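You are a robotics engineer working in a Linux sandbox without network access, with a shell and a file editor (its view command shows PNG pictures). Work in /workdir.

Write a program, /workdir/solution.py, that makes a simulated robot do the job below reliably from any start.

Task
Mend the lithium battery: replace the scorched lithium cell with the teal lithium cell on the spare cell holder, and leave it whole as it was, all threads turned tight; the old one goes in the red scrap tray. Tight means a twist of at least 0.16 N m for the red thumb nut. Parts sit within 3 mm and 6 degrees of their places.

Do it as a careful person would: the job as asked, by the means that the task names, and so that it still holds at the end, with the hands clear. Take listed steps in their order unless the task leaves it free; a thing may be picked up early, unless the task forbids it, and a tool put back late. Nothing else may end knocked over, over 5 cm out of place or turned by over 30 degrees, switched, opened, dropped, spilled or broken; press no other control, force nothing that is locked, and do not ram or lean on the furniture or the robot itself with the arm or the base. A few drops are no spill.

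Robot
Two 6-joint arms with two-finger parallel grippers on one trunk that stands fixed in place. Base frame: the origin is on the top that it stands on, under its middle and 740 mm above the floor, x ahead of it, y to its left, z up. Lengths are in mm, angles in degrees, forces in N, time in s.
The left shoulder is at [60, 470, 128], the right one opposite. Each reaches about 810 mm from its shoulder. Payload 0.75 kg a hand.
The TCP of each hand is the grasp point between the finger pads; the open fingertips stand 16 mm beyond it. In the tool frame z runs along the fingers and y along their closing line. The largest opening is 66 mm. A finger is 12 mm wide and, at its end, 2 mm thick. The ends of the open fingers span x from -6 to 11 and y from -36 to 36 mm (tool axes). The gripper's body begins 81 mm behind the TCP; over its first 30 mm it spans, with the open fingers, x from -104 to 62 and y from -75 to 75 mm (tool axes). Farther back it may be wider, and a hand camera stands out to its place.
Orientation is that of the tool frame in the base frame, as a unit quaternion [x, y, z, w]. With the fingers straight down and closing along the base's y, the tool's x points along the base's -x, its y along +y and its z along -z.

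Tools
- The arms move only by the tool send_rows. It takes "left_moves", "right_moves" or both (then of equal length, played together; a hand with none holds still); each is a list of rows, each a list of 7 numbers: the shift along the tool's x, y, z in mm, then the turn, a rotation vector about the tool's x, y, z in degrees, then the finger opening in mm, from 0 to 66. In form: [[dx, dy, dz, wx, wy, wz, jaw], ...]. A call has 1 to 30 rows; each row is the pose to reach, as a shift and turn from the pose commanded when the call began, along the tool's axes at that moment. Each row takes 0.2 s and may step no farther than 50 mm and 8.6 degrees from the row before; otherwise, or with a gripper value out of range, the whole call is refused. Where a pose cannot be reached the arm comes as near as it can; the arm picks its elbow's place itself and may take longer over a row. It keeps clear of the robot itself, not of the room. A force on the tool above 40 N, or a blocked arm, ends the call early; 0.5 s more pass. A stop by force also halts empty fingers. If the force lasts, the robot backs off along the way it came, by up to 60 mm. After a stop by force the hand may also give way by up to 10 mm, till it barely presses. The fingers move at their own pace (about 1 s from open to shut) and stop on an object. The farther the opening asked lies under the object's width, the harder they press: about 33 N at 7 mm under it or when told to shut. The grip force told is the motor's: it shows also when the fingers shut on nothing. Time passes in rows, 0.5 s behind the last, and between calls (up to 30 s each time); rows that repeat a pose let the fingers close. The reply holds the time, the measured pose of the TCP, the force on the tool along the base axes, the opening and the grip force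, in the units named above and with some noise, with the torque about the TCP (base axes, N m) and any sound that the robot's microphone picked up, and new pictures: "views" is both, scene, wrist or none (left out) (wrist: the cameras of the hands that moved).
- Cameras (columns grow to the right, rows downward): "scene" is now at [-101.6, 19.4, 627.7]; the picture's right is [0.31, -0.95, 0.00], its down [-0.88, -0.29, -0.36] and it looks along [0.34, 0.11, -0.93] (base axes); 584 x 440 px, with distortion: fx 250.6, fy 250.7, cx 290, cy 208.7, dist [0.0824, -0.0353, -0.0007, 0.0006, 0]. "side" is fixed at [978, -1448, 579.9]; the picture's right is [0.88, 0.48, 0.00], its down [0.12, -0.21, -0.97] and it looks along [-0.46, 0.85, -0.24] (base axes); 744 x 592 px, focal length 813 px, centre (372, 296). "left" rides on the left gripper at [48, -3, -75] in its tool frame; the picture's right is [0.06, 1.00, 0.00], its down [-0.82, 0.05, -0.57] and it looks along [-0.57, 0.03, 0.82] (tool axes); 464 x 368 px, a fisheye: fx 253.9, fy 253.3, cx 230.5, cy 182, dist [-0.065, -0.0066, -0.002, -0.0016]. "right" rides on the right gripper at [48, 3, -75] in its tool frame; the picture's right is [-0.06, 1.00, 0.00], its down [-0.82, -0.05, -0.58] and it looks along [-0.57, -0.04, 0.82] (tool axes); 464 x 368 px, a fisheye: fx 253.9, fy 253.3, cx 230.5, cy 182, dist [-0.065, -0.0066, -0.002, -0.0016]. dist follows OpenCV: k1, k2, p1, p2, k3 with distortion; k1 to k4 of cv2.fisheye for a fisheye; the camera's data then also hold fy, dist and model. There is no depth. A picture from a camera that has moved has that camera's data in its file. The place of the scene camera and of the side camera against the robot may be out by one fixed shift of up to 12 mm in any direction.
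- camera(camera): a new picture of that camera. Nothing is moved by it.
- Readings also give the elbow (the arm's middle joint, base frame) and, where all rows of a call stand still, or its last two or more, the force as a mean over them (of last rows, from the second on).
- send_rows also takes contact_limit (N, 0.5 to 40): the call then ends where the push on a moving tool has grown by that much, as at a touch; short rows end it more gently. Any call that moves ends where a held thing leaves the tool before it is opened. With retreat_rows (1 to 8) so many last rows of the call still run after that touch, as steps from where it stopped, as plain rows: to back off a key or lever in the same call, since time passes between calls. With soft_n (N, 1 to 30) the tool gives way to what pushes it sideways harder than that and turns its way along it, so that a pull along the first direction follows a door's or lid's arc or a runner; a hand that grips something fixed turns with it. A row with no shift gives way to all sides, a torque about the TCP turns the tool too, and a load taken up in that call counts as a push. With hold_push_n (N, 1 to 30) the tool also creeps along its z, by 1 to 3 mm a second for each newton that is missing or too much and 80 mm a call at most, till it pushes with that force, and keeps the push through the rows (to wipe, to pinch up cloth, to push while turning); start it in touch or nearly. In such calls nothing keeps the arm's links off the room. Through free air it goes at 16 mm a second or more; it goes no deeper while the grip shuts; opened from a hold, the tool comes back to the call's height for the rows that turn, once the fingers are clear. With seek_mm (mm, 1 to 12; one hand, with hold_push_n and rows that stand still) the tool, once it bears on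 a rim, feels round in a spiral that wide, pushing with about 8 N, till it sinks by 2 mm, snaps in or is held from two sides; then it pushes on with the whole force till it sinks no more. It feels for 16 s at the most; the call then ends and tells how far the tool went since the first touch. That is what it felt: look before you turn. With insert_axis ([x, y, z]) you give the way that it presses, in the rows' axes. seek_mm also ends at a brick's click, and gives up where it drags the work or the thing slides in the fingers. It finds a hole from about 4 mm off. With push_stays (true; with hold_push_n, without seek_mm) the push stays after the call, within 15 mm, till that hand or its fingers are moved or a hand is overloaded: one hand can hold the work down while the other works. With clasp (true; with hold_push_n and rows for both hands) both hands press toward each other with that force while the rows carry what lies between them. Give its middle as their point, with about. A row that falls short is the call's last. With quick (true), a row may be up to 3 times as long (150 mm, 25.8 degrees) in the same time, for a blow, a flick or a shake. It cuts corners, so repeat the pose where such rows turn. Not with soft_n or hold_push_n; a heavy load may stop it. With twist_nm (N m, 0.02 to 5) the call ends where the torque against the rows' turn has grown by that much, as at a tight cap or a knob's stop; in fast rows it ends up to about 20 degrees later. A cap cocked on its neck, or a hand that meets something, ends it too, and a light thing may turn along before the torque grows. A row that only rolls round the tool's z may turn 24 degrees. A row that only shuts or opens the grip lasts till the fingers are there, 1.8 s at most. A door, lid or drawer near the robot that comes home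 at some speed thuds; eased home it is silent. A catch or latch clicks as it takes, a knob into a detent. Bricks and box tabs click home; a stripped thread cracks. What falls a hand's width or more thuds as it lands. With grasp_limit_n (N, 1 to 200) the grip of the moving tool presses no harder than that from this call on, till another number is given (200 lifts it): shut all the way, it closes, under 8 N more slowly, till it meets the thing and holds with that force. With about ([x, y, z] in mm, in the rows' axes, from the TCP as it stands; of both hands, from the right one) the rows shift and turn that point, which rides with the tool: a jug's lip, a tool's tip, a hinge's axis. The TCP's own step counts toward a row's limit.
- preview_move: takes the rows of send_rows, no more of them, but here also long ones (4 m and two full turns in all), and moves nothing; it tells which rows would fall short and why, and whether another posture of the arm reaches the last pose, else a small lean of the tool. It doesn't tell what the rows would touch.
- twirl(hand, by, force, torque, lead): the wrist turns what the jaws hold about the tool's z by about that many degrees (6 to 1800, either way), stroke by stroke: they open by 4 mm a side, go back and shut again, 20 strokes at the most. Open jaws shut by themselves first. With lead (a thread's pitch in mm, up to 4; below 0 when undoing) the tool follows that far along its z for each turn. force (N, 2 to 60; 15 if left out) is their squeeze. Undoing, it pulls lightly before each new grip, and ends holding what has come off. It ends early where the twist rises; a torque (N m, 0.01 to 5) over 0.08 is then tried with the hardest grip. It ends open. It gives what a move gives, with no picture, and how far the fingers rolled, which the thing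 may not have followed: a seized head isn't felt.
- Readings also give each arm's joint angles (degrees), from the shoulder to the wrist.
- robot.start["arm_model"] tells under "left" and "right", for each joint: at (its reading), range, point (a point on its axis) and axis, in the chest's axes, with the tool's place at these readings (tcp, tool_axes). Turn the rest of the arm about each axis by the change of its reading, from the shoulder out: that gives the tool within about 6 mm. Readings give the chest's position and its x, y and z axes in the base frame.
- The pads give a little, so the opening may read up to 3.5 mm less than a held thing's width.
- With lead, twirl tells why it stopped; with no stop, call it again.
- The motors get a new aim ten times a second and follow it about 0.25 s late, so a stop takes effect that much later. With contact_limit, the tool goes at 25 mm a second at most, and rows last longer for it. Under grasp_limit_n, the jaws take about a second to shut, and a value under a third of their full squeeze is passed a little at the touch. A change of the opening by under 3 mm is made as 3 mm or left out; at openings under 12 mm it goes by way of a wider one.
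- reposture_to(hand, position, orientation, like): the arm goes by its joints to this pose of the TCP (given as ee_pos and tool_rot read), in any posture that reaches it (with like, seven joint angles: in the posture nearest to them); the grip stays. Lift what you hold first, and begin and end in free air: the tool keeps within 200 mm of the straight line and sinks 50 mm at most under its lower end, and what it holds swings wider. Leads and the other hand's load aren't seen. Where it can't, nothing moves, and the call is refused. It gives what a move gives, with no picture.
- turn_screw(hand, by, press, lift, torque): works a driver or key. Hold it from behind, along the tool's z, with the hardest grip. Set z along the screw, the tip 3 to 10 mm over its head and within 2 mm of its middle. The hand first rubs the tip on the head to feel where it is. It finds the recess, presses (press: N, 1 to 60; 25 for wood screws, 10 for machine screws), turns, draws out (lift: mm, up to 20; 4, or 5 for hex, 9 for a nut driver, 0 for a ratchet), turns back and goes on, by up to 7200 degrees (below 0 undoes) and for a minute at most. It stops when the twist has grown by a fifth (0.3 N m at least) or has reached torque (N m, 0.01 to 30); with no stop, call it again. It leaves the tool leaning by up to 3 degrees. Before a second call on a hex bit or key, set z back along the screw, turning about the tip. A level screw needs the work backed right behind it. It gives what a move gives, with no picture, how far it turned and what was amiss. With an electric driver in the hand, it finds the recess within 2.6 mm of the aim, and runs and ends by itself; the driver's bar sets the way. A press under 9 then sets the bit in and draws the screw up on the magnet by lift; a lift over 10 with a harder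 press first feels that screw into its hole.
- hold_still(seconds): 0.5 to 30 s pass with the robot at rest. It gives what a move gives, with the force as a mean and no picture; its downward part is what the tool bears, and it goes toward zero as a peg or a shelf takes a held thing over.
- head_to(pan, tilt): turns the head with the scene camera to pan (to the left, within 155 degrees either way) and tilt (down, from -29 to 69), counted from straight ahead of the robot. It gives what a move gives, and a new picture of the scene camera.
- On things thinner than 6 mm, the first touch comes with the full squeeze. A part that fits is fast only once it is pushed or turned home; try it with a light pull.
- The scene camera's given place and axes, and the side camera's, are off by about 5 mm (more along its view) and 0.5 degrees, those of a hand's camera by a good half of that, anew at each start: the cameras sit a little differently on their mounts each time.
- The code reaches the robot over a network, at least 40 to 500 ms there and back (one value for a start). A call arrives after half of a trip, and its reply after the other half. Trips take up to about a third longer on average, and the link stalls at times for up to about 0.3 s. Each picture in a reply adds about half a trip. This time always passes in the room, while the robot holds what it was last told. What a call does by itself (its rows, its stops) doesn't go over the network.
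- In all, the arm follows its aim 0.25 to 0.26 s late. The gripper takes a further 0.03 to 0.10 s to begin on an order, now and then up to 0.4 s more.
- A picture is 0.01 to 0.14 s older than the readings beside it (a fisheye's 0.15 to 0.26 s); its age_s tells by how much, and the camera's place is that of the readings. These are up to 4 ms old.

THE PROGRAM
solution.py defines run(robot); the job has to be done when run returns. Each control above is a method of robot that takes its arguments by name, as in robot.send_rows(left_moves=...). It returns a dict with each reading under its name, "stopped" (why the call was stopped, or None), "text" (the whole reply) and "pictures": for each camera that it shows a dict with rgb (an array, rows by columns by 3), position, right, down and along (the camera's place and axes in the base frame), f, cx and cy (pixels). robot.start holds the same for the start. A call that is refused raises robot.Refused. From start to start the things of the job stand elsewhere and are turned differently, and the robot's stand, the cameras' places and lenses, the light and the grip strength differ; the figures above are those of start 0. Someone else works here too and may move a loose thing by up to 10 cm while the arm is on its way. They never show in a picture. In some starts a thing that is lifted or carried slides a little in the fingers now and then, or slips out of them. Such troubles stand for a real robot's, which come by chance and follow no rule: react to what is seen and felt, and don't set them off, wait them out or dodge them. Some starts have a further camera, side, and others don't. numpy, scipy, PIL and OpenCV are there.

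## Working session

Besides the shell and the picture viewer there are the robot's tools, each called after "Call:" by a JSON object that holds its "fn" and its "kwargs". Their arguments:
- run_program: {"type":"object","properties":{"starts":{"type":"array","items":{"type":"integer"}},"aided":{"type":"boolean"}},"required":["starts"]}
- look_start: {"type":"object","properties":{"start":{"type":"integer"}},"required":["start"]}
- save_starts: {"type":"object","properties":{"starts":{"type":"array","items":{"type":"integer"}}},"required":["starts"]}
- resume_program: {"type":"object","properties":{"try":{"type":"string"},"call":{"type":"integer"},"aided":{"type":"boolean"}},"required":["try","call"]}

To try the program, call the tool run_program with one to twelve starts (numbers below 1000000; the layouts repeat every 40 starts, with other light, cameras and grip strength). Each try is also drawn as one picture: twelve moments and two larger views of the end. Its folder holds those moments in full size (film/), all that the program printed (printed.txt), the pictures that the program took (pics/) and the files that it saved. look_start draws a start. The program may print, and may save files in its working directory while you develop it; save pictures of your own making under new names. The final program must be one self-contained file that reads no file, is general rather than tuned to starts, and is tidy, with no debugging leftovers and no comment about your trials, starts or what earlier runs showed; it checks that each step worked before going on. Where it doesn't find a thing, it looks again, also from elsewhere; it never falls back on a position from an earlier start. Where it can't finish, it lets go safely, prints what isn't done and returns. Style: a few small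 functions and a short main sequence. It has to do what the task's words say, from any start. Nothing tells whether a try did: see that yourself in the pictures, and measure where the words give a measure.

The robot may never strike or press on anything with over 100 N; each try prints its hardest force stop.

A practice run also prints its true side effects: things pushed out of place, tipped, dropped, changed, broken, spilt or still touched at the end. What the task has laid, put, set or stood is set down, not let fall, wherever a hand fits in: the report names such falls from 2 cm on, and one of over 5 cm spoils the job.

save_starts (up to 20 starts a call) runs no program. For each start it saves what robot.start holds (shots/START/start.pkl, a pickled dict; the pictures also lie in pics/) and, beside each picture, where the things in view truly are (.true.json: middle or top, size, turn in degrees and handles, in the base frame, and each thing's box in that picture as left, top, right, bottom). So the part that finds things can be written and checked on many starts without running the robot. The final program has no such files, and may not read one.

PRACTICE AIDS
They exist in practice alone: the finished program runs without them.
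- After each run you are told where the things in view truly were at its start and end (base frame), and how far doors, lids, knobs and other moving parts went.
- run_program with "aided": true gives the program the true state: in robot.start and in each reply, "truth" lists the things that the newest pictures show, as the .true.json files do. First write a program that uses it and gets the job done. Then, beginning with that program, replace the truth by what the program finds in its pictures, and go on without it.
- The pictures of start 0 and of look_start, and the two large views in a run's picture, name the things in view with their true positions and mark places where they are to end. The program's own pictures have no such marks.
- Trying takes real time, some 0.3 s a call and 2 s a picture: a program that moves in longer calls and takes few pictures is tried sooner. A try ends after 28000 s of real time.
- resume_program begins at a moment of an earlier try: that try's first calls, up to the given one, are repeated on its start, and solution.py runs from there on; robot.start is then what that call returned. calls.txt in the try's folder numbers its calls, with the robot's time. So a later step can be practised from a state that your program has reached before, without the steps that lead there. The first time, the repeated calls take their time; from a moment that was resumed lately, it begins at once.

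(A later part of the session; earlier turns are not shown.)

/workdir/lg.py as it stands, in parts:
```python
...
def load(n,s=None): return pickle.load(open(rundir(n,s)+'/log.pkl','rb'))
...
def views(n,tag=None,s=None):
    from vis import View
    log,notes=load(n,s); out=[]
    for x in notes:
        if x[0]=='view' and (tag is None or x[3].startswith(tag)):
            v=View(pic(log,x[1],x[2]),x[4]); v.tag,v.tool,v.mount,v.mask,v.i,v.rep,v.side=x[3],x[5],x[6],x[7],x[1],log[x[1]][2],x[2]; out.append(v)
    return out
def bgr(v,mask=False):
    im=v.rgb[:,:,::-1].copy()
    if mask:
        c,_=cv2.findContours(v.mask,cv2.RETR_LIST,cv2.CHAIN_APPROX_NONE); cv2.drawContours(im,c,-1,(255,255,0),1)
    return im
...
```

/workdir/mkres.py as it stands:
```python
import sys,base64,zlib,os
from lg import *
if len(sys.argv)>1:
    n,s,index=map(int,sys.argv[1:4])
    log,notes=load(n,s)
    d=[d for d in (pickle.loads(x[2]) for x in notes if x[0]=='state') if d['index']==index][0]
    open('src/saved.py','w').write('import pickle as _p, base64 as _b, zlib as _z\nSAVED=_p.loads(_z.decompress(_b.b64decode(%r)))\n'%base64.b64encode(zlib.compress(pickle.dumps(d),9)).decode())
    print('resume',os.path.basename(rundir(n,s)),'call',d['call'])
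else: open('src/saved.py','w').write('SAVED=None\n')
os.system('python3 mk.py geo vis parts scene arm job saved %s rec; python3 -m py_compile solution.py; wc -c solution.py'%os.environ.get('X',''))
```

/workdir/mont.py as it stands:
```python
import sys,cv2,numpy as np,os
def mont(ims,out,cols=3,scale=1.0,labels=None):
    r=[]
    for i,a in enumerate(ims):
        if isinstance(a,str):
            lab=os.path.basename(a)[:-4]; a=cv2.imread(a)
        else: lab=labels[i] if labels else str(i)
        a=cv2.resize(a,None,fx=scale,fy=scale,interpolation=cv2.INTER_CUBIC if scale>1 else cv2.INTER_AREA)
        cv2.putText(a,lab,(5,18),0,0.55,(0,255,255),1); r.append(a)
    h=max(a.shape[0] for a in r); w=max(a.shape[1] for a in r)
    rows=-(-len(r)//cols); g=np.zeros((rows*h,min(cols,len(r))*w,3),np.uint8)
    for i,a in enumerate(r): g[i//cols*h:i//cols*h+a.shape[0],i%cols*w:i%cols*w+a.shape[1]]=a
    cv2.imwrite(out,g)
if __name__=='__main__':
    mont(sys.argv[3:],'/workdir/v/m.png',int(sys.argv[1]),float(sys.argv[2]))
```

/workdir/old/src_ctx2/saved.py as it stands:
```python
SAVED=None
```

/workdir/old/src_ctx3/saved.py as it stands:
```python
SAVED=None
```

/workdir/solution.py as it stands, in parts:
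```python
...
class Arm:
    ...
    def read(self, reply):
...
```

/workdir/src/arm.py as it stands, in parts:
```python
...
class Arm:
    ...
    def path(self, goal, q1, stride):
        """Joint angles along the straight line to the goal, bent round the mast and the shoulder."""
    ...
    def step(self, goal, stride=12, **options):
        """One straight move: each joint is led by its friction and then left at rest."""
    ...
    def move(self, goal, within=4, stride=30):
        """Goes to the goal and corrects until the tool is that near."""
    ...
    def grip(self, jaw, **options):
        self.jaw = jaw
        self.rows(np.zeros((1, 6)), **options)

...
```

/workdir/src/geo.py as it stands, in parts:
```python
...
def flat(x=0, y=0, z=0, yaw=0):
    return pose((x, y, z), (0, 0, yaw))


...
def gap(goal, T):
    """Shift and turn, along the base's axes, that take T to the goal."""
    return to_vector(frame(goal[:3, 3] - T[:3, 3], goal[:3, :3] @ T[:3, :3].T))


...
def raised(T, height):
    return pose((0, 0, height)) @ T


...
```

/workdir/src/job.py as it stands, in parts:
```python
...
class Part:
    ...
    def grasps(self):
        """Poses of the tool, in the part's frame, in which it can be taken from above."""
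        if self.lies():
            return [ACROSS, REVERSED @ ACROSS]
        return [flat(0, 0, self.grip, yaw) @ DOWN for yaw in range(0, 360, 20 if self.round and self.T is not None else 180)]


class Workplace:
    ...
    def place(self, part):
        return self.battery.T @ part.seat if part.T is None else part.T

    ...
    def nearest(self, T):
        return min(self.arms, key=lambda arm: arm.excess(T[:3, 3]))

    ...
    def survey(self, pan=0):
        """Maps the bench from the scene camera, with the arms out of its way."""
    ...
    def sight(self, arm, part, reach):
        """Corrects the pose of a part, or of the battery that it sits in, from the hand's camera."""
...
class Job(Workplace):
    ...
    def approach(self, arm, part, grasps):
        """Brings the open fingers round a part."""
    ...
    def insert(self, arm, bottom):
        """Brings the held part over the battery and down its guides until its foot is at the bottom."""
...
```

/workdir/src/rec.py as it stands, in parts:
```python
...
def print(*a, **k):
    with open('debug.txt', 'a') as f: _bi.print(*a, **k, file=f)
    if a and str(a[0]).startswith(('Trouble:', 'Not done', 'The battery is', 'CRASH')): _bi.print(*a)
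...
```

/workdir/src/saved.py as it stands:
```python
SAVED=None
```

```bash
cd /workdir && cat > tr.py <<'E'
import sys
from lg import *
n,s,a,b=map(int,sys.argv[1:5]); keys=sys.argv[5].split(',')
log,notes=load(n,s)
for i in range(a,b):
    nm,k,r=log[i]
    side='left' if 'left_moves' in k else 'right'
    rows=k.get(side+'_moves',[])
    t=[x for x in r.get('truth',[]) if any(q in x['name'] for q in keys) and 'centre' in x]
    print(i,nm[:4],side[0],len(rows),np.array(rows[-1]).round().astype(int) if rows else '', 't%.0f'%r['time'],r[side+'_ee_pos'],r[side+'_width'],'F',np.round(r[side+'_wrist_force']).astype(int),(r['stopped'] or '')[:50],[(x['name'].split()[-1],np.array(x['centre']).astype(int).tolist(),x['yaw'],x['tilt']) for x in t], 'thud' if 'thud' in r['text'] else '')
E
python3 tr.py 27 41 124 141 hood,board; python3 tr.py 27 64 124 140 hood,board;  python3 tr.py 27 57 146 156 board,spacer
```

```text
124 send r 5 [-25  -2  27   0   0   0  59] t335 [262.7, -73.7, 121.1] 59.0 F [-1 -3 -1]  [('hood', [267, -78, 78], -111.0, 0)] 
125 send r 1 [ 0  0  0  0  0  0 59] t336 [262.8, -73.6, 121.2] 59.0 F [-2 -4 -1]  [('hood', [267, -78, 78], -111.0, 0)] 
126 send r 5 [ 0  0 16  0  0  0 59] t339 [263.1, -71.6, 105.6] 59.0 F [-1 -1 -1]  [('hood', [267, -78, 78], -111.0, 0)] 
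127 send r 5 [ 1 -1 14  0  0  0 59] t340 [262.7, -72.1, 92.6] 59.0 F [-3 -3 -2]  [('hood', [267, -78, 78], -111.0, 0)] 
128 send r 1 [0 0 0 0 0 0 0] t342 [262.4, -72.0, 92.6] 41.0 F [-4 -5  0]  [('hood', [267, -78, 78], -111.0, 0)] 
129 send r 12 [ -3   2 -52   0   0   0   0] t345 [262.3, -71.1, 141.0] 41.0 F [ 5 12  2]  [('hood', [267, -78, 126], -111.0, 0)] 
130 send r 1 [0 0 0 0 0 0 0] t346 [262.6, -70.8, 140.9] 41.0 F [ 6 12  2]  [('board', [267, -77, 131], -111.0, 0), ('hood', [267, -77, 126], -111.0, 0)] 
131 send r 4 [ -2   1 -19   0   0   0   0] t348 [262.7, -71.7, 157.7] 41.0 F [ 1  1 -3]  [('board', [267, -78, 147], -111.0, 1), ('hood', [267, -78, 143], -111.0, 1)] 
132 send r 10 [241 146  -7  -2   1 -31   0] t350 [31.0, -232.3, 165.8] 41.0 F [-1  4  2]  [('board', [11, -334, 9], -25.0, 180), ('hood', [42, -238, 151], -79.0, 1)] thud
133 send r 7 [  6  -6 111   0   0   1   0] t352 [35.3, -232.6, 54.0] 41.0 F [0 2 1]  [('board', [11, -334, 9], -25.0, 180), ('hood', [45, -238, 39], -80.0, 1)] 
134 send r 1 [0 0 0 0 0 0 0] t353 [35.3, -232.6, 54.0] 41.0 F [0 2 1]  [('board', [11, -334, 9], -25.0, 180), ('hood', [45, -238, 39], -80.0, 1)] 
135 send r 5 [ 1  0 15  0  0  0  0] t355 [35.2, -233.0, 38.3] 41.0 F [ 0 -1 -2]  [('board', [11, -334, 9], -25.0, 180), ('hood', [44, -239, 24], -79.0, 0)] 
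136 send r 6 [1 0 7 0 0 0 0] t357 [34.9, -232.4, 32.6] 41.0 F [2 7 8]  [('board', [11, -334, 9], -25.0, 180), ('hood', [44, -238, 18], -79.0, 0)] 
137 send r 1 [ 0  0  0  0  0  0 59] t358 [34.0, -231.3, 32.7] 59.0 F [1 6 4]  [('board', [11, -334, 9], -25.0, 180), ('hood', [44, -238, 18], -79.0, 0)] 
138 send r 7 [ -3   2 -32   0   0   0  59] t360 [33.4, -231.9, 64.1] 59.0 F [-1  2 -1]  [('board', [11, -334, 9], -25.0, 180), ('hood', [44, -238, 18], -79.0, 0)] 
139 send r 1 [ 0  0  0  0  0  0 59] t361 [33.4, -231.9, 64.1] 59.0 F [ 0  2 -2]  [('board', [11, -334, 9], -25.0, 180), ('hood', [44, -238, 18], -79.0, 0)] 
140 send r 6 [ -4   5 -85   0   1  -1  59] t363 [31.4, -233.4, 148.2] 59.0 F [ 2 -5 -4]  [('board', [11, -334, 9], -25.0, 180), ('hood', [44, -238, 18], -79.0, 0)] 
124 send r 1 [ 0  0  0  0  0  0 59] t358 [133.9, -23.9, 119.6] 58.5 F [0 3 0]  [('hood', [136, -35, 78], 103.0, 0)] 
125 send r 5 [ 0  2 16  0  0  0 59] t361 [133.6, -23.1, 104.6] 58.5 F [-1 -5 -2]  [('hood', [136, -35, 78], 103.0, 0)] 
126 send r 5 [ 1  1 14  0  0  0 59] t363 [134.0, -24.1, 90.3] 58.5 F [ 0 -7 -1]  [('hood', [136, -35, 78], 103.0, 0)] 
127 send r 1 [0 0 0 0 0 0 0] t365 [133.0, -24.0, 90.1] 40.9 F [-2 -8  0]  [('hood', [137, -34, 78], 103.0, 0)] 
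128 send r 12 [ -2  -3 -52   0   0   0   0] t368 [132.5, -23.7, 137.9] 40.9 F [ 0  4 -2]  [('hood', [136, -34, 126], 104.0, 1)] 
129 send r 1 [0 0 0 0 0 0 0] t369 [132.6, -23.7, 138.1] 40.9 F [-1  0 -4]  [('board', [136, -34, 131], 104.0, 1), ('hood', [136, -34, 126], 104.0, 0)] 
130 send r 4 [ -1  -1 -19   0   0   0   0] t371 [133.5, -23.3, 155.8] 40.9 F [ 0 -3 -4]  [('board', [231, -16, 12], 123.0, 11), ('hood', [137, -34, 143], 104.0, 0)] 
131 send r 10 [242   6  -8   1   1  44   0] t374 [181.9, -261.6, 163.7] 40.9 F [-3 -5 -5]  [('board', [237, -13, 9], 126.0, 0), ('hood', [181, -268, 151], 60.0, 1)] 
132 send r 7 [  6   5 111  -1   1  -1   0] t376 [182.8, -259.3, 52.0] 40.9 F [ 2  1 -4]  [('board', [237, -13, 9], 126.0, 0), ('hood', [183, -266, 39], 59.0, 0)] 
133 send r 1 [0 0 0 0 0 0 0] t377 [182.8, -259.4, 52.0] 40.9 F [ 1  1 -3]  [('board', [237, -13, 9], 126.0, 0), ('hood', [183, -266, 39], 59.0, 0)] 
134 send r 5 [ 2  1 15  0  0 -1  0] t379 [181.2, -261.0, 37.3] 40.9 F [ 1  3 -1]  [('board', [237, -13, 9], 126.0, 0), ('hood', [182, -268, 24], 60.0, 0)] 
135 send r 6 [0 1 8 0 0 0 0] t381 [179.9, -261.5, 31.3] 40.9 F [-3 -5  6]  [('board', [237, -13, 9], 126.0, 0), ('hood', [180, -269, 18], 60.0, 0)] 
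136 send r 1 [ 0  0  0  0  0  0 59] t382 [179.6, -259.5, 31.3] 59.0 F [ 0 -3  3]  [('board', [237, -13, 9], 126.0, 0), ('hood', [180, -268, 18], 60.0, 0)] 
137 send r 7 [ -3   0 -33   0  -1   0  59] t385 [180.2, -259.1, 63.1] 59.0 F [-2 -5  0]  [('board', [237, -13, 9], 126.0, 0), ('hood', [180, -268, 18], 60.0, 0)] 
138 send r 1 [ 0  0  0  0  0  0 59] t386 [180.3, -259.0, 63.2] 59.0 F [-3 -4 -1]  [('board', [237, -13, 9], 126.0, 0), ('hood', [180, -268, 18], 60.0, 0)] 
139 send r 6 [ -6  -3 -85   1   1   1  59] t388 [179.1, -256.9, 147.3] 59.0 F [ 0 -3 -3]  [('board', [237, -13, 9], 126.0, 0), ('hood', [180, -268, 18], 60.0, 0)] 
146 send r 1 [ 0  0  0  0  0  0 66] t427 [186.0, -46.9, 143.7] 65.9 F [-3 -6 -2]  [('spacer', [194, -17, 71], -110.0, 0), ('board', [194, -17, 82], -110.0, 0)] 
147 send r 5 [-25  -5  17   0   0   0  36] t430 [199.1, -23.9, 124.5] 36.0 F [3 8 3]  [('spacer', [194, -17, 71], -110.0, 0), ('board', [194, -17, 82], -110.0, 0)] 
148 send r 1 [ 0  0  0  0  0  0 36] t431 [199.1, -23.9, 124.4] 36.0 F [3 7 3]  [('spacer', [194, -17, 71], -110.0, 0), ('board', [194, -17, 82], -110.0, 0)] 
149 send r 5 [ 0 -1 16  0  0  0 36] t433 [199.9, -26.1, 109.9] 36.0 F [ -3 -10  -3]  [('spacer', [194, -17, 71], -110.0, 0), ('board', [194, -17, 82], -110.0, 0)] 
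150 send r 5 [-1  0 15  0  0  0 36] t435 [200.3, -24.3, 92.0] 36.0 F [ 2 10  1]  [('spacer', [194, -17, 71], -110.0, 0), ('board', [194, -17, 82], -110.0, 0)] 
151 send r 4 [ 1  0 -1  0  0  0 36] t437 [200.4, -25.3, 91.8] 36.0 F [ 0  2 -3]  [('spacer', [194, -17, 71], -110.0, 0), ('board', [194, -17, 82], -110.0, 0)] 
152 send r 4 [ 0  0 -1  0  0  0 36] t439 [199.3, -25.8, 92.0] 36.0 F [2 7 0]  [('spacer', [194, -17, 71], -110.0, 0), ('board', [194, -17, 82], -110.0, 0)] 
153 send r 4 [ 0  0 -1  0  0  0 36] t440 [199.6, -25.9, 92.6] 36.0 F [ 3  7 -1]  [('spacer', [194, -17, 71], -110.0, 0), ('board', [194, -17, 82], -110.0, 0)] 
154 send r 1 [0 0 0 0 0 0 0] t442 [199.3, -25.4, 92.8] 25.8 F [ 4 10  0]  [('spacer', [194, -17, 70], -110.0, 0), ('board', [194, -17, 82], -111.0, 0)] 
155 send r 1 [ 0  0  0  0  0  0 44] t443 [199.4, -25.6, 93.3] 43.8 F [-3 -8 -2]  [('spacer', [194, -17, 71], -110.0, 0), ('board', [194, -17, 82], -110.0, 0)] 
```

```bash
cd /workdir && python3 - <<'E'
from lg import *
ims=[];lab=[]
for s,I in ((41,(125,130,134)),(64,(124,129,133)),(40,None),(63,None)):
    V=views(27,None,s)
    for v in V:
        if (I and v.i in I) or (not I and v.tag=='hold hood' and v.i<135): ims.append(cv2.resize(bgr(v),None,fx=1.3,fy=1.3)); lab.append('%d %d %s'%(s,v.i,v.tag))
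mont(ims[:9],'v/m.png',3,1,lab[:9])
E
ls runs/027_start41/film | head -20; python3 - <<'E'
import sys; sys.path.insert(0,'/workdir')
from lg import *
import glob,re
# hood lifts in all runs: TCP z reading, true hood z, forces
for n in (24,27):
  for d in sorted(glob.glob('/workdir/runs/%03d_start*'%n)):
    s=int(d.split('start')[1]); log,notes=load(n,s)
    V=[x for x in notes if x[0]=='view' and x[3]=='hold hood']
    if not V: continue
    i=V[0][1]; side=V[0][2]
    g,l=log[i-2][2],log[i-1][2]
    b=[x['centre'][2] for x in log[i][2].get('truth',[]) if 'board' in x['name']]
    print(n,s,side,'grip z',g[side+'_ee_pos'][2],'w',g[side+'_width'],'gf',g[side+'_grip_force'],'F',np.round(g[side+'_wrist_force']),np.round(l[side+'_wrist_force']),'rows',len(log[i-1][1][side+'_moves']),'board z',b)
E
```

```text
00_0s.png
01_44s.png
02_95s.png
03_162s.png
04_257s.png
05_370s.png
06_513s.png
07_554s.png
08_684s.png
09_762s.png
10_886s.png
11_1044s.png
24 40 left grip z 88.0 w 41.0 gf 32.3 F [-0. -0.  1.] [ 1. -3.  0.] rows 12 board z []
24 41 right grip z 91.8 w 41.0 gf 32.4 F [ 2.  5. -0.] [ 4.  7. -0.] rows 12 board z [82.0]
24 42 left grip z 90.2 w 41.1 gf 31.5 F [ 2. -4.  2.] [-2.  5. -7.] rows 12 board z [82.0]
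24 43 right grip z 92.6 w 41.0 gf 33.5 F [0. 1. 1.] [-1. -1. -5.] rows 12 board z [82.0]
24 50 right grip z 88.9 w 41.0 gf 30.8 F [-1. -6.  1.] [ 2.  4. -3.] rows 12 board z [82.0]
24 54 right grip z 92.7 w 41.0 gf 32.9 F [-0. -2.  0.] [ 1. -8. -6.] rows 12 board z []
24 57 right grip z 89.1 w 41.0 gf 32.9 F [2. 6. 1.] [ 1.  4. -3.] rows 12 board z [82.0]
24 60 right grip z 88.3 w 41.0 gf 32.9 F [ 0. -0. -0.] [ -2. -11.  -8.] rows 12 board z [82.0]
24 63 left grip z 89.5 w 40.9 gf 33.1 F [ 1. -2. -0.] [-0.  1. -4.] rows 12 board z [82.0]
24 64 right grip z 88.5 w 40.9 gf 33.4 F [ 1. -0.  0.] [-2. -8. -7.] rows 12 board z [82.0]
24 69 left grip z 91.7 w 40.9 gf 31.4 F [-0. -1.  1.] [-2.  0. -4.] rows 12 board z [82.0]
24 70 left grip z 92.4 w 40.9 gf 32.4 F [ 1. -5. -0.] [-1.  3. -4.] rows 12 board z [82.0]
27 40 left grip z 88.8 w 41.0 gf 32.8 F [0. 3. 0.] [-0.  2. -4.] rows 12 board z []
27 41 right grip z 92.6 w 41.0 gf 32.5 F [-4. -5.  0.] [ 5. 12.  2.] rows 12 board z [131.0]
27 44 right grip z 92.6 w 41.0 gf 32.7 F [-1.  0. -0.] [ 0. -2. -6.] rows 12 board z [82.0]
27 45 left grip z 91.5 w 40.9 gf 33.0 F [ 1.  0. -1.] [ 4. -7. -1.] rows 12 board z [82.0]
27 46 left grip z 89.8 w 40.9 gf 33.0 F [-1.  2. -0.] [-3.  9. -8.] rows 12 board z []
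27 47 left grip z 92.1 w 41.0 gf 33.3 F [-4. 12.  1.] [ 3. -7. -2.] rows 12 board z [82.0]
27 50 right grip z 89.4 w 41.0 gf 31.1 F [-1. -3. -0.] [ 7. 15.  4.] rows 12 board z [82.0]
27 57 right grip z 89.3 w 41.0 gf 32.3 F [2. 7. 2.] [-2. -3. -6.] rows 12 board z [82.0]
27 60 right grip z 87.3 w 41.0 gf 32.5 F [2. 6. 0.] [ 2.  8. -1.] rows 12 board z []
27 63 left grip z 90.7 w 40.9 gf 33.2 F [-0. -1.  0.] [ 0. -3. -3.] rows 12 board z [82.0]
27 64 right grip z 90.1 w 40.9 gf 32.6 F [-2. -8.  0.] [-0.  4. -2.] rows 12 board z [131.0]
27 69 left grip z 92.6 w 40.9 gf 30.8 F [ 0. -1. -1.] [-1.  7. -6.] rows 12 board z [82.0]
```

View /workdir/v/m.png

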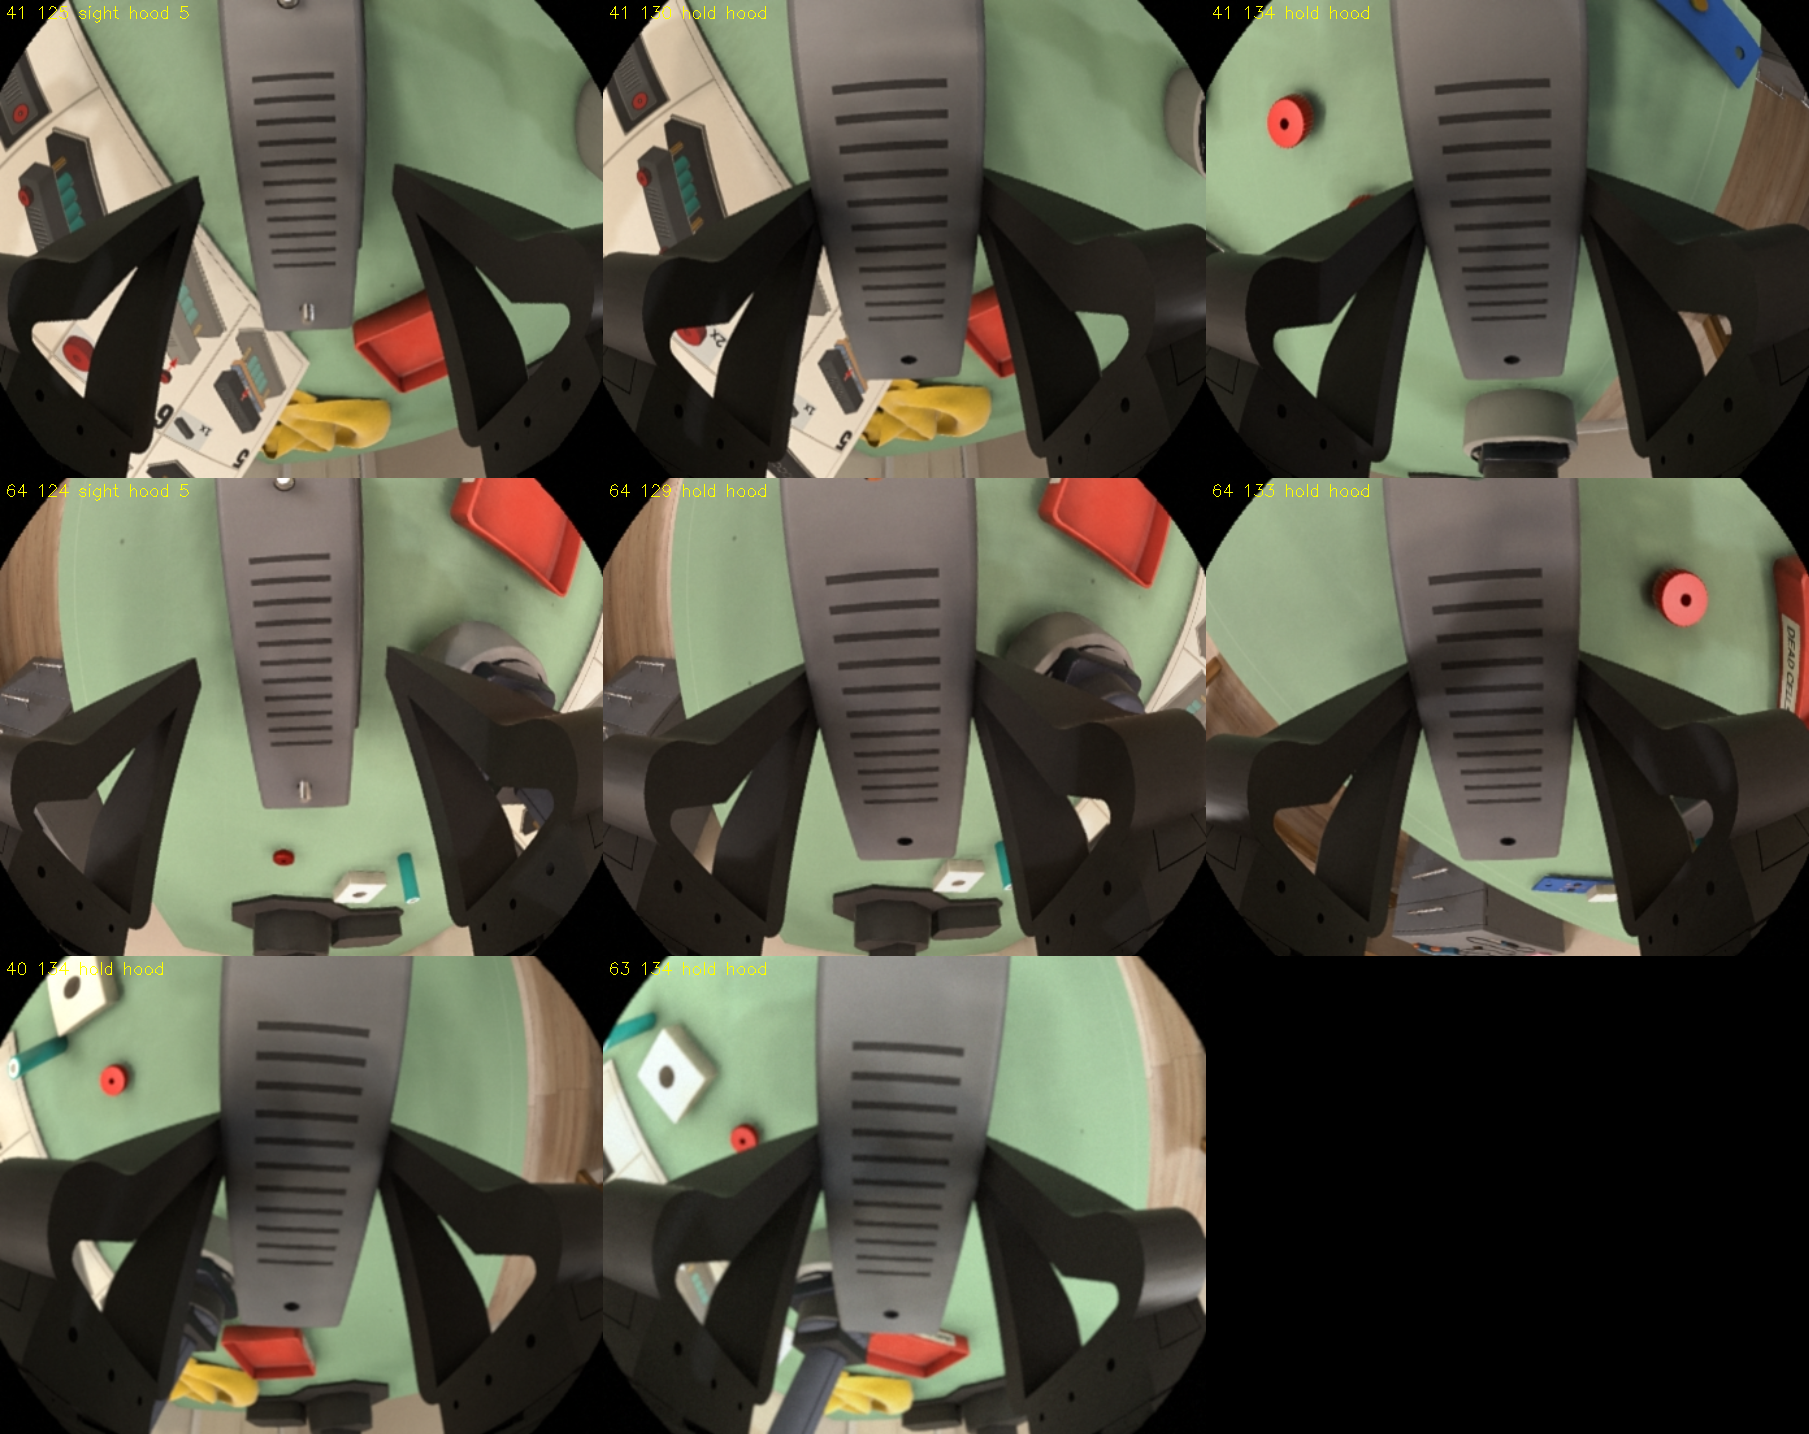

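```bash
cd /workdir && sed -n 120,135p runs/027_start41/calls.txt | cut -c1-150; python3 - <<'E'
from lg import *
log,notes=load(27,41)
for i in (126,127,128,129): print(i,np.array(log[i][1]['right_moves']).round(2).tolist())
rows=np.array(log[129][1]['right_moves']).tolist()
open('solution.py','w').write('''
import numpy as np
def show(tag,r):
    print(tag,r['right_ee_pos'],r['right_width'],np.round(r['right_wrist_force']),[(x['name'].split()[-1],x['centre'],x['yaw'],x['tilt']) for x in r.get('truth',[]) if any(k in x['name'] for k in ('board','hood','spacer'))])
def run(robot):
    show('start',robot.start)
    show('lift',robot.send_rows(right_moves=%r,views='both'))
    for i in range(3):
        show('wait',robot.send_rows(right_moves=[[0]*7]*5,views='both'))
'''%rows)
E
```

```text
120 327.1 s send_rows
121 328.2 s head_to
122 331.5 s send_rows
123 332.4 s send_rows
124 335.3 s send_rows
125 336.2 s send_rows
126 338.7 s send_rows
127 340.3 s send_rows
128 342.1 s send_rows
129 345.1 s send_rows
130 346.0 s send_rows
131 347.8 s send_rows
132 350.5 s send_rows
133 352.5 s send_rows
134 353.4 s send_rows
135 355.3 s send_rows
126 [[1.79, -0.1, 9.37, -0.13, 1.11, 0.11, 59.0], [1.98, -0.12, 16.97, -0.2, 1.03, 0.22, 59.0], [2.17, -0.13, 24.57, -0.27, 0.95, 0.33, 59.0], [2.17, -0.13, 24.57, -0.27, 0.95, 0.33, 59.0], [0.07, -0.25, 15.86, -0.1, -0.17, 0.2, 59.0]]
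127 [[1.5, -0.27, 8.95, -0.05, 1.01, 0.08, 59.0], [2.65, -0.59, 15.67, -0.03, 1.14, 0.21, 59.0], [3.8, -0.91, 22.4, -0.0, 1.26, 0.33, 59.0], [3.8, -0.91, 22.4, -0.0, 1.26, 0.33, 59.0], [1.35, -0.6, 13.74, 0.04, 0.13, 0.17, 59.0]]
128 [[0.0, 0.0, 0.0, 0.0, 0.0, 0.0, 0.0]]
129 [[-2.68, 0.71, -9.04, 0.09, -1.12, -0.12, 0.0], [-2.81, 0.93, -14.82, 0.08, -1.12, -0.15, 0.0], [-2.94, 1.16, -20.61, 0.06, -1.12, -0.18, 0.0], [-3.07, 1.38, -26.39, 0.05, -1.12, -0.21, 0.0], [-3.19, 1.6, -32.17, 0.04, -1.12, -0.25, 0.0], [-3.32, 1.82, -37.95, 0.03, -1.12, -0.28, 0.0], [-3.44, 2.04, -43.73, 0.02, -1.12, -0.31, 0.0], [-3.57, 2.26, -49.51, 0.02, -1.12, -0.35, 0.0], [-3.69, 2.47, -55.29, 0.01, -1.12, -0.38, 0.0], [-3.81, 2.68, -61.07, -0.0, -1.12, -0.42, 0.0], [-3.81, 2.68, -61.07, -0.0, -1.12, -0.42, 0.0], [-2.67, 2.46, -52.23, -0.07, 0.01, -0.38, 0.0]]
```

Call:
{"fn": "resume_program", "kwargs": {"try": "027_start41", "call": 128, "aided": true}}

```text
start 41: the program ran to its end; ended at 351 s after 4 calls; force stops 0; side effects: bp hood is still touched; picture: runs/028_start41/film.png
truly, at the start (base frame, mm): battery base middle [266.0, -79.0, 52.0], turned -112.0 degrees; teal lithium cell middle [278.0, -49.0, 41.0], turned -112.0 degrees; teal lithium cell middle [270.0, -69.0, 41.0], turned -112.0 degrees; teal lithium cell middle [233.0, -273.0, 33.0], turned 140.0 degrees; teal lithium cell middle [255.0, -108.0, 41.0], turned -112.0 degrees; grey battery hood middle [266.0, -79.0, 78.0], turned -112.0 degrees; red thumb nut middle [288.0, -23.0, 102.0], turned -112.0 degrees; red thumb nut middle [244.0, -135.0, 102.0], turned -112.0 degrees; scorched lithium cell middle [262.0, -89.0, 41.0], turned -112.0 degrees; red scrap tray top [241.0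, 162.0, 4.0], turned -81.0 degrees; battery leaflet middle [459.0, -59.0, 133.0], turned -88.0 degrees; red scrap tray middle [241.0, 162.0, 14.0], turned -81.0 degrees; spare cell holder middle [293.0, -240.0, 11.0], turned -96.0 degrees; yellow polishing cloth middle [423.0, 310.0, 18.0], its own corners [[497.0, 290.0, 1.0], [512.0, 374.0, 7.0], [339.0, 287.0, 1.0], [414.0, 184.0, 1.0]], 29% lying open
truly, at the end (base frame, mm): battery base middle [267.0, -78.0, 52.0], turned -111.0 degrees; teal lithium cell middle [278.0, -49.0, 41.0], turned -111.0 degrees; teal lithium cell middle [271.0, -68.0, 41.0], turned -111.0 degrees; teal lithium cell middle [233.0, -273.0, 33.0], turned 140.0 degrees; teal lithium cell middle [256.0, -108.0, 41.0], turned -111.0 degrees; orange cell spacer middle [267.0, -78.0, 70.0], turned -111.0 degrees; blue contact board middle [267.0, -78.0, 130.0], turned -111.0 degrees; grey battery hood middle [267.0, -78.0, 126.0], turned -111.0 degrees; red thumb nut middle [140.0, -250.0, 7.0], turned 74.0 degrees; red thumb nut middle [102.0, -201.0, 7.0], turned 133.0 degrees; scorched lithium cell middle [263.0, -88.0, 41.0], turned -111.0 degrees; red scrap tray top [241.0, 162.0, 4.0], turned -81.0 degrees; battery leaflet middle [459.0, -59.0, 133.0], turned -88.0 degrees; spare cell holder middle [293.0, -240.0, 11.0], turned -96.0 degrees; red scrap tray middle [241.0, 162.0, 14.0], turned -81.0 degrees; yellow polishing cloth middle [423.0, 310.0, 18.0], its own corners [[497.0, 290.0, 1.0], [512.0, 374.0, 7.0], [339.0, 287.0, 1.0], [414.0, 184.0, 1.0]], 29% lying open
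start [262.4, -72.0, 92.6] 41.0 [-2. -5.  0.] [('hood', [267.0, -78.0, 78.0], -111.0, 0)]
lift [262.5, -71.5, 140.5] 41.0 [ 6. 11.  1.] [('spacer', [267.0, -78.0, 70.0], -111.0, 0), ('board', [267.0, -78.0, 130.0], -111.0, 1), ('hood', [267.0, -78.0, 126.0], -111.0, 1)]
wait [262.5, -71.6, 140.5] 41.0 [ 5. 10.  1.] [('spacer', [267.0, -78.0, 70.0], -111.0, 0), ('board', [267.0, -78.0, 130.0], -111.0, 1), ('hood', [267.0, -78.0, 126.0], -111.0, 1)]
wait [262.5, -71.8, 140.5] 41.0 [4. 8. 1.] [('spacer', [267.0, -78.0, 70.0], -111.0, 0), ('board', [267.0, -78.0, 130.0], -111.0, 1), ('hood', [267.0, -78.0, 126.0], -111.0, 1)]
wait [262.5, -71.9, 140.6] 41.0 [3. 8. 0.] [('spacer', [267.0, -78.0, 70.0], -111.0, 0), ('board', [267.0, -78.0, 130.0], -111.0, 1), ('hood', [267.0, -78.0, 126.0], -111.0, 1)]
```

```bash
cd /workdir && python3 - <<'E'
s=open('solution.py').read()
s=s[:s.index("    for i in range(3):")]+'''    for n in (20,10,5,2):
        show('limit %d'%n,robot.send_rows(right_moves=[[0]*7]*5,views='both',grasp_limit_n=n))
    r=robot.camera(camera='side')
    r=robot.head_to(pan=-15,tilt=50)
    for i in range(4):
        show('down',robot.send_rows(right_moves=[[0,0,6,0,0,0,0],[0,0,12,0,0,0,0]],views='both'))
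    for i in range(4):
        show('up',robot.send_rows(right_moves=[[0,0,-6,0,0,0,0],[0,0,-12,0,0,0,0]],views='both'))
'''
open('solution.py','w').write(s)
E
```

```text
(no output)
```

Call:
{"fn": "resume_program", "kwargs": {"try": "027_start41", "call": 128, "aided": true}}

```text
start 41: the program ran to its end; ended at 364 s after 15 calls; force stops 0; side effects: bp hood is still touched; picture: runs/029_start41/film.png
truly, at the start (base frame, mm): battery base middle [266.0, -79.0, 52.0], turned -112.0 degrees; teal lithium cell middle [278.0, -49.0, 41.0], turned -112.0 degrees; teal lithium cell middle [270.0, -69.0, 41.0], turned -112.0 degrees; teal lithium cell middle [233.0, -273.0, 33.0], turned 140.0 degrees; teal lithium cell middle [255.0, -108.0, 41.0], turned -112.0 degrees; grey battery hood middle [266.0, -79.0, 78.0], turned -112.0 degrees; red thumb nut middle [288.0, -23.0, 102.0], turned -112.0 degrees; red thumb nut middle [244.0, -135.0, 102.0], turned -112.0 degrees; scorched lithium cell middle [262.0, -89.0, 41.0], turned -112.0 degrees; red scrap tray top [241.0, 162.0, 4.0], turned -81.0 degrees; battery leaflet middle [459.0, -59.0, 133.0], turned -88.0 degrees; red scrap tray middle [241.0, 162.0, 14.0], turned -81.0 degrees; spare cell holder middle [293.0, -240.0, 11.0], turned -96.0 degrees; yellow polishing cloth middle [423.0, 310.0, 18.0], its own corners [[497.0, 290.0, 1.0], [512.0, 374.0, 7.0], [339.0, 287.0, 1.0], [414.0, 184.0, 1.0]], 29% lying open
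truly, at the end (base frame, mm): battery base middle [267.0, -78.0, 52.0], turned -111.0 degrees; teal lithium cell middle [278.0, -49.0, 41.0], turned -111.0 degrees; teal lithium cell middle [270.0, -68.0, 41.0], turned -111.0 degrees; teal lithium cell middle [233.0, -273.0, 33.0], turned 140.0 degrees; teal lithium cell middle [256.0, -108.0, 41.0], turned -111.0 degrees; orange cell spacer middle [267.0, -78.0, 71.0], turned -111.0 degrees; blue contact board middle [266.0, -79.0, 89.0], turned -111.0 degrees; grey battery hood middle [265.0, -79.0, 122.0], turned -111.0 degrees; red thumb nut middle [140.0, -250.0, 7.0], turned 74.0 degrees; red thumb nut middle [102.0, -201.0, 7.0], turned 133.0 degrees; scorched lithium cell middle [263.0, -88.0, 41.0], turned -111.0 degrees; red scrap tray top [241.0, 162.0, 4.0], turned -81.0 degrees; battery leaflet middle [459.0, -59.0, 133.0], turned -88.0 degrees; spare cell holder middle [293.0, -240.0, 11.0], turned -96.0 degrees; red scrap tray middle [241.0, 162.0, 14.0], turned -81.0 degrees; yellow polishing cloth middle [423.0, 310.0, 18.0], its own corners [[497.0, 290.0, 1.0], [512.0, 374.0, 7.0], [339.0, 287.0, 1.0], [414.0, 184.0, 1.0]], 29% lying open
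start [262.4, -72.0, 92.6] 41.0 [-2. -5.  0.] [('hood', [267.0, -78.0, 78.0], -111.0, 0)]
lift [262.5, -71.5, 140.5] 41.0 [ 6. 11.  1.] [('spacer', [267.0, -78.0, 70.0], -111.0, 0), ('board', [267.0, -78.0, 130.0], -111.0, 1), ('hood', [267.0, -78.0, 126.0], -111.0, 1)]
limit 20 [262.6, -71.4, 140.5] 41.3 [ 6. 10.  1.] [('spacer', [267.0, -78.0, 70.0], -111.0, 0), ('board', [267.0, -78.0, 130.0], -111.0, 1), ('hood', [267.0, -78.0, 126.0], -111.0, 1)]
limit 10 [262.7, -72.0, 140.7] 41.5 [-1. -1. -4.] [('spacer', [267.0, -78.0, 70.0], -111.0, 0), ('board', [267.0, -78.0, 130.0], -111.0, 1), ('hood', [267.0, -78.0, 126.0], -111.0, 1)]
limit 5 [262.8, -71.7, 140.9] 41.8 [5. 8. 0.] [('spacer', [267.0, -78.0, 70.0], -111.0, 0), ('board', [267.0, -78.0, 130.0], -111.0, 1), ('hood', [267.0, -78.0, 126.0], -111.0, 1)]
limit 2 [262.9, -71.5, 140.9] 41.8 [ 7. 13.  2.] [('spacer', [267.0, -78.0, 70.0], -111.0, 0), ('board', [267.0, -78.0, 130.0], -111.0, 0), ('hood', [267.0, -78.0, 126.0], -111.0, 0)]
down [263.3, -70.2, 135.0] 41.8 [ 0.  1. -0.] [('spacer', [267.0, -78.0, 71.0], -111.0, 0), ('board', [267.0, -78.0, 82.0], -112.0, 0), ('hood', [268.0, -77.0, 120.0], -111.0, 1)]
down [263.4, -68.9, 129.5] 41.8 [2. 3. 6.] [('spacer', [267.0, -78.0, 71.0], -111.0, 0), ('board', [267.0, -78.0, 82.0], -112.0, 0), ('hood', [268.0, -75.0, 114.0], -111.0, 1)]
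down [264.0, -68.0, 117.7] 41.8 [3. 4. 6.] [('spacer', [267.0, -78.0, 71.0], -111.0, 0), ('board', [267.0, -78.0, 82.0], -112.0, 0), ('hood', [269.0, -74.0, 103.0], -111.0, 1)]
down [263.5, -67.9, 109.1] 42.0 [ 1.  1. 11.] [('spacer', [267.0, -78.0, 71.0], -111.0, 0), ('board', [267.0, -78.0, 82.0], -112.0, 0), ('hood', [267.0, -77.0, 98.0], -111.0, 0)]
up [262.3, -69.6, 109.4] 42.0 [-4. -9. -5.] [('spacer', [267.0, -78.0, 71.0], -111.0, 0), ('board', [267.0, -78.0, 82.0], -112.0, 0), ('hood', [266.0, -79.0, 99.0], -111.0, 1)]
up [262.1, -70.1, 116.0] 42.0 [-2. -5. -8.] [('spacer', [267.0, -78.0, 71.0], -111.0, 0), ('board', [267.0, -78.0, 82.0], -112.0, 0), ('hood', [266.0, -79.0, 106.0], -111.0, 7)]
up [261.6, -70.8, 123.1] 42.0 [-1. -2. -9.] [('spacer', [267.0, -78.0, 71.0], -111.0, 0), ('board', [266.0, -79.0, 85.0], -111.0, 2), ('hood', [265.0, -79.0, 113.0], -111.0, 8)]
up [261.7, -71.0, 131.0] 41.8 [ -0.   2. -10.] [('spacer', [267.0, -78.0, 71.0], -111.0, 0), ('board', [266.0, -79.0, 89.0], -111.0, 10), ('hood', [265.0, -80.0, 121.0], -111.0, 8)]
```

```bash
cd /workdir && python3 - <<'E'
s=open('solution.py').read()
s=s[:s.index("    show('lift'")]+'''    show('up',robot.send_rows(right_moves=[[-2.68, 0.71, -9.04, 0.09, -1.12, -0.12, 0.0]]*2,views='both'))
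    for i in range(14):
        show('up',robot.send_rows(right_moves=[[-.09,.14,-3.7,0,0,-.02,0]]*2,views='both'))
'''
open('solution.py','w').write(s)
E
```

```text
(no output)
```

Call:
{"fn": "resume_program", "kwargs": {"try": "027_start41", "call": 128, "aided": true}}

```text
start 41: the program ran to its end; ended at 360 s after 15 calls; force stops 0; side effects: bp hood is still touched; picture: runs/030_start41/film.png
truly, at the start (base frame, mm): battery base middle [266.0, -79.0, 52.0], turned -112.0 degrees; teal lithium cell middle [278.0, -49.0, 41.0], turned -112.0 degrees; teal lithium cell middle [270.0, -69.0, 41.0], turned -112.0 degrees; teal lithium cell middle [233.0, -273.0, 33.0], turned 140.0 degrees; teal lithium cell middle [255.0, -108.0, 41.0], turned -112.0 degrees; grey battery hood middle [266.0, -79.0, 78.0], turned -112.0 degrees; red thumb nut middle [288.0, -23.0, 102.0], turned -112.0 degrees; red thumb nut middle [244.0, -135.0, 102.0], turned -112.0 degrees; scorched lithium cell middle [262.0, -89.0, 41.0], turned -112.0 degrees; red scrap tray top [241.0, 162.0, 4.0], turned -81.0 degrees; battery leaflet middle [459.0, -59.0, 133.0], turned -88.0 degrees; red scrap tray middle [241.0, 162.0, 14.0], turned -81.0 degrees; spare cell holder middle [293.0, -240.0, 11.0], turned -96.0 degrees; yellow polishing cloth middle [423.0, 310.0, 18.0], its own corners [[497.0, 290.0, 1.0], [512.0, 374.0, 7.0], [339.0, 287.0, 1.0], [414.0, 184.0, 1.0]], 29% lying open
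truly, at the end (base frame, mm): battery base middle [267.0, -78.0, 52.0], turned -111.0 degrees; teal lithium cell middle [278.0, -49.0, 41.0], turned -111.0 degrees; teal lithium cell middle [271.0, -68.0, 41.0], turned -111.0 degrees; teal lithium cell middle [233.0, -273.0, 33.0], turned 140.0 degrees; teal lithium cell middle [256.0, -108.0, 41.0], turned -111.0 degrees; orange cell spacer middle [267.0, -78.0, 71.0], turned -111.0 degrees; blue contact board middle [266.0, -78.0, 82.0], turned -110.0 degrees; grey battery hood middle [266.0, -79.0, 126.0], turned -111.0 degrees; red thumb nut middle [140.0, -250.0, 7.0], turned 74.0 degrees; red thumb nut middle [102.0, -201.0, 7.0], turned 133.0 degrees; scorched lithium cell middle [263.0, -88.0, 41.0], turned -111.0 degrees; red scrap tray top [241.0, 162.0, 4.0], turned -81.0 degrees; battery leaflet middle [459.0, -59.0, 133.0], turned -88.0 degrees; spare cell holder middle [293.0, -240.0, 11.0], turned -96.0 degrees; red scrap tray middle [241.0, 162.0, 14.0], turned -81.0 degrees; yellow polishing cloth middle [423.0, 310.0, 18.0], its own corners [[497.0, 290.0, 1.0], [512.0, 374.0, 7.0], [339.0, 287.0, 1.0], [414.0, 184.0, 1.0]], 29% lying open
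start [262.4, -72.0, 92.6] 41.0 [-2. -5.  0.] [('hood', [267.0, -78.0, 78.0], -111.0, 0)]
up [262.7, -71.8, 94.5] 41.0 [-3. -7. -4.] [('hood', [267.0, -78.0, 80.0], -111.0, 0)]
up [262.7, -71.3, 97.3] 41.0 [ 4.  7. -1.] [('hood', [267.0, -77.0, 82.0], -111.0, 0)]
up [262.8, -71.3, 97.4] 41.0 [ 3.  4. -6.] [('hood', [267.0, -78.0, 82.0], -111.0, 0)]
up [262.5, -72.2, 99.1] 41.0 [ -1.  -1. -10.] [('hood', [267.0, -78.0, 84.0], -111.0, 1)]
up [262.1, -72.3, 103.4] 41.0 [ 0.  0. -9.] [('hood', [267.0, -79.0, 89.0], -111.0, 0)]
up [262.6, -71.8, 107.4] 41.0 [  0.  -1. -10.] [('hood', [267.0, -78.0, 92.0], -111.0, 0)]
up [262.0, -71.9, 111.8] 41.0 [ -1.  -2. -10.] [('spacer', [267.0, -78.0, 71.0], -111.0, 0), ('board', [266.0, -78.0, 82.0], -110.0, 0), ('hood', [267.0, -78.0, 97.0], -111.0, 0)]
up [261.8, -72.2, 114.8] 41.0 [ 0. -2. -9.] [('spacer', [267.0, -78.0, 71.0], -111.0, 0), ('board', [266.0, -78.0, 82.0], -110.0, 0), ('hood', [266.0, -78.0, 100.0], -111.0, 0)]
up [261.9, -72.3, 118.2] 41.0 [ 0. -2. -9.] [('spacer', [267.0, -78.0, 71.0], -111.0, 0), ('board', [266.0, -78.0, 82.0], -110.0, 0), ('hood', [266.0, -78.0, 103.0], -111.0, 0)]
up [261.8, -71.9, 121.7] 41.0 [  1.  -2. -10.] [('spacer', [267.0, -78.0, 71.0], -111.0, 0), ('board', [266.0, -78.0, 82.0], -110.0, 0), ('hood', [266.0, -78.0, 107.0], -111.0, 0)]
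up [261.9, -71.5, 125.9] 41.0 [  0.  -1. -10.] [('spacer', [267.0, -78.0, 71.0], -111.0, 0), ('board', [266.0, -78.0, 82.0], -110.0, 0), ('hood', [266.0, -78.0, 111.0], -111.0, 0)]
up [261.8, -71.5, 129.2] 41.0 [ -1.  -1. -10.] [('spacer', [267.0, -78.0, 71.0], -111.0, 0), ('board', [266.0, -78.0, 82.0], -110.0, 0), ('hood', [266.0, -78.0, 114.0], -111.0, 0)]
up [261.9, -71.7, 132.5] 41.0 [ -0.  -1. -10.] [('spacer', [267.0, -78.0, 71.0], -111.0, 0), ('board', [266.0, -78.0, 82.0], -110.0, 0), ('hood', [266.0, -78.0, 118.0], -111.0, 0)]
up [261.8, -71.9, 136.3] 41.0 [ 0. -1. -9.] [('spacer', [267.0, -78.0, 71.0], -111.0, 0), ('board', [266.0, -78.0, 82.0], -110.0, 0), ('hood', [266.0, -78.0, 121.0], -111.0, 0)]
up [261.5, -72.1, 140.2] 41.0 [ -0.  -1. -10.] [('spacer', [267.0, -78.0, 71.0], -111.0, 0), ('board', [266.0, -78.0, 82.0], -110.0, 0), ('hood', [266.0, -79.0, 125.0], -111.0, 0)]
```

```bash
cd /workdir && cat > src/exp11.py <<'E'

def board_z(job, arm):
    arm.grip(arm.jaw, views='both')
    return [(int(x['centre'][2]), x['tilt']) for k in ('board', 'hood') for x in arm.reply.get('truth', []) if k in x['name']]

def lifts(job):
    hood = job.layers[-1]; arm = job.nearest(job.place(hood)); rng = np.random.default_rng(1)
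    job.survey()
    job.approach(arm, hood, hood.grasps())
    seat = arm.T.copy()
    for i in range(36):
        off = np.array([(0, 0), (1.5, 0), (-1.5, 0), (0, 1.5), (0, -1.5), (0, 0)][i % 6]); yaw = (0, 0, 0, 0, 0, 1.5)[i % 6]
        stride = (6, 6, 2)[i // 6 % 3]
        goal = seat @ flat(*off, 0, yaw)
        arm.move(goal, 1.5, 8)
        arm.grip(0)
        start = arm.T.copy()
        arm.step(raised(start, 23), stride)
        z = board_z(job, arm); out = [z]
        if z[0][0] > 85 and len(z) > 1:
            arm.step(raised(start, 19), 4); out.append(board_z(job, arm))
        print('lift', i, off, yaw, stride, out)
        arm.move(raised(seat, 12), .8, 6)
        arm.step(raised(seat, -.5), 3)
        if abs(gap(seat, arm.T)[2]) > 3: print('not down', gap(seat, arm.T)); arm.step(raised(seat, 14)); arm.move(raised(seat, 12), .8, 6); arm.step(raised(seat, -.5), 3)
        arm.grip(hood.opening)
        if i % 3 == 2:
            arm.step(raised(arm.T, 32), 10); job.sight(arm, hood, 5)
            seat = job.place(hood) @ max(hood.grasps(), key=lambda g: (job.place(hood) @ g)[:3, 0] @ seat[:3, 0])
            arm.move(raised(seat, 14), 1.5, 12)

def steps(job):
    return [('x', print)] * 3 + [('lifts', lifts, job)]
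E
X=exp11 python3 mkres.py 27 41 3
```

```text
632205 solution.py
resume 027_start41 call 118
```

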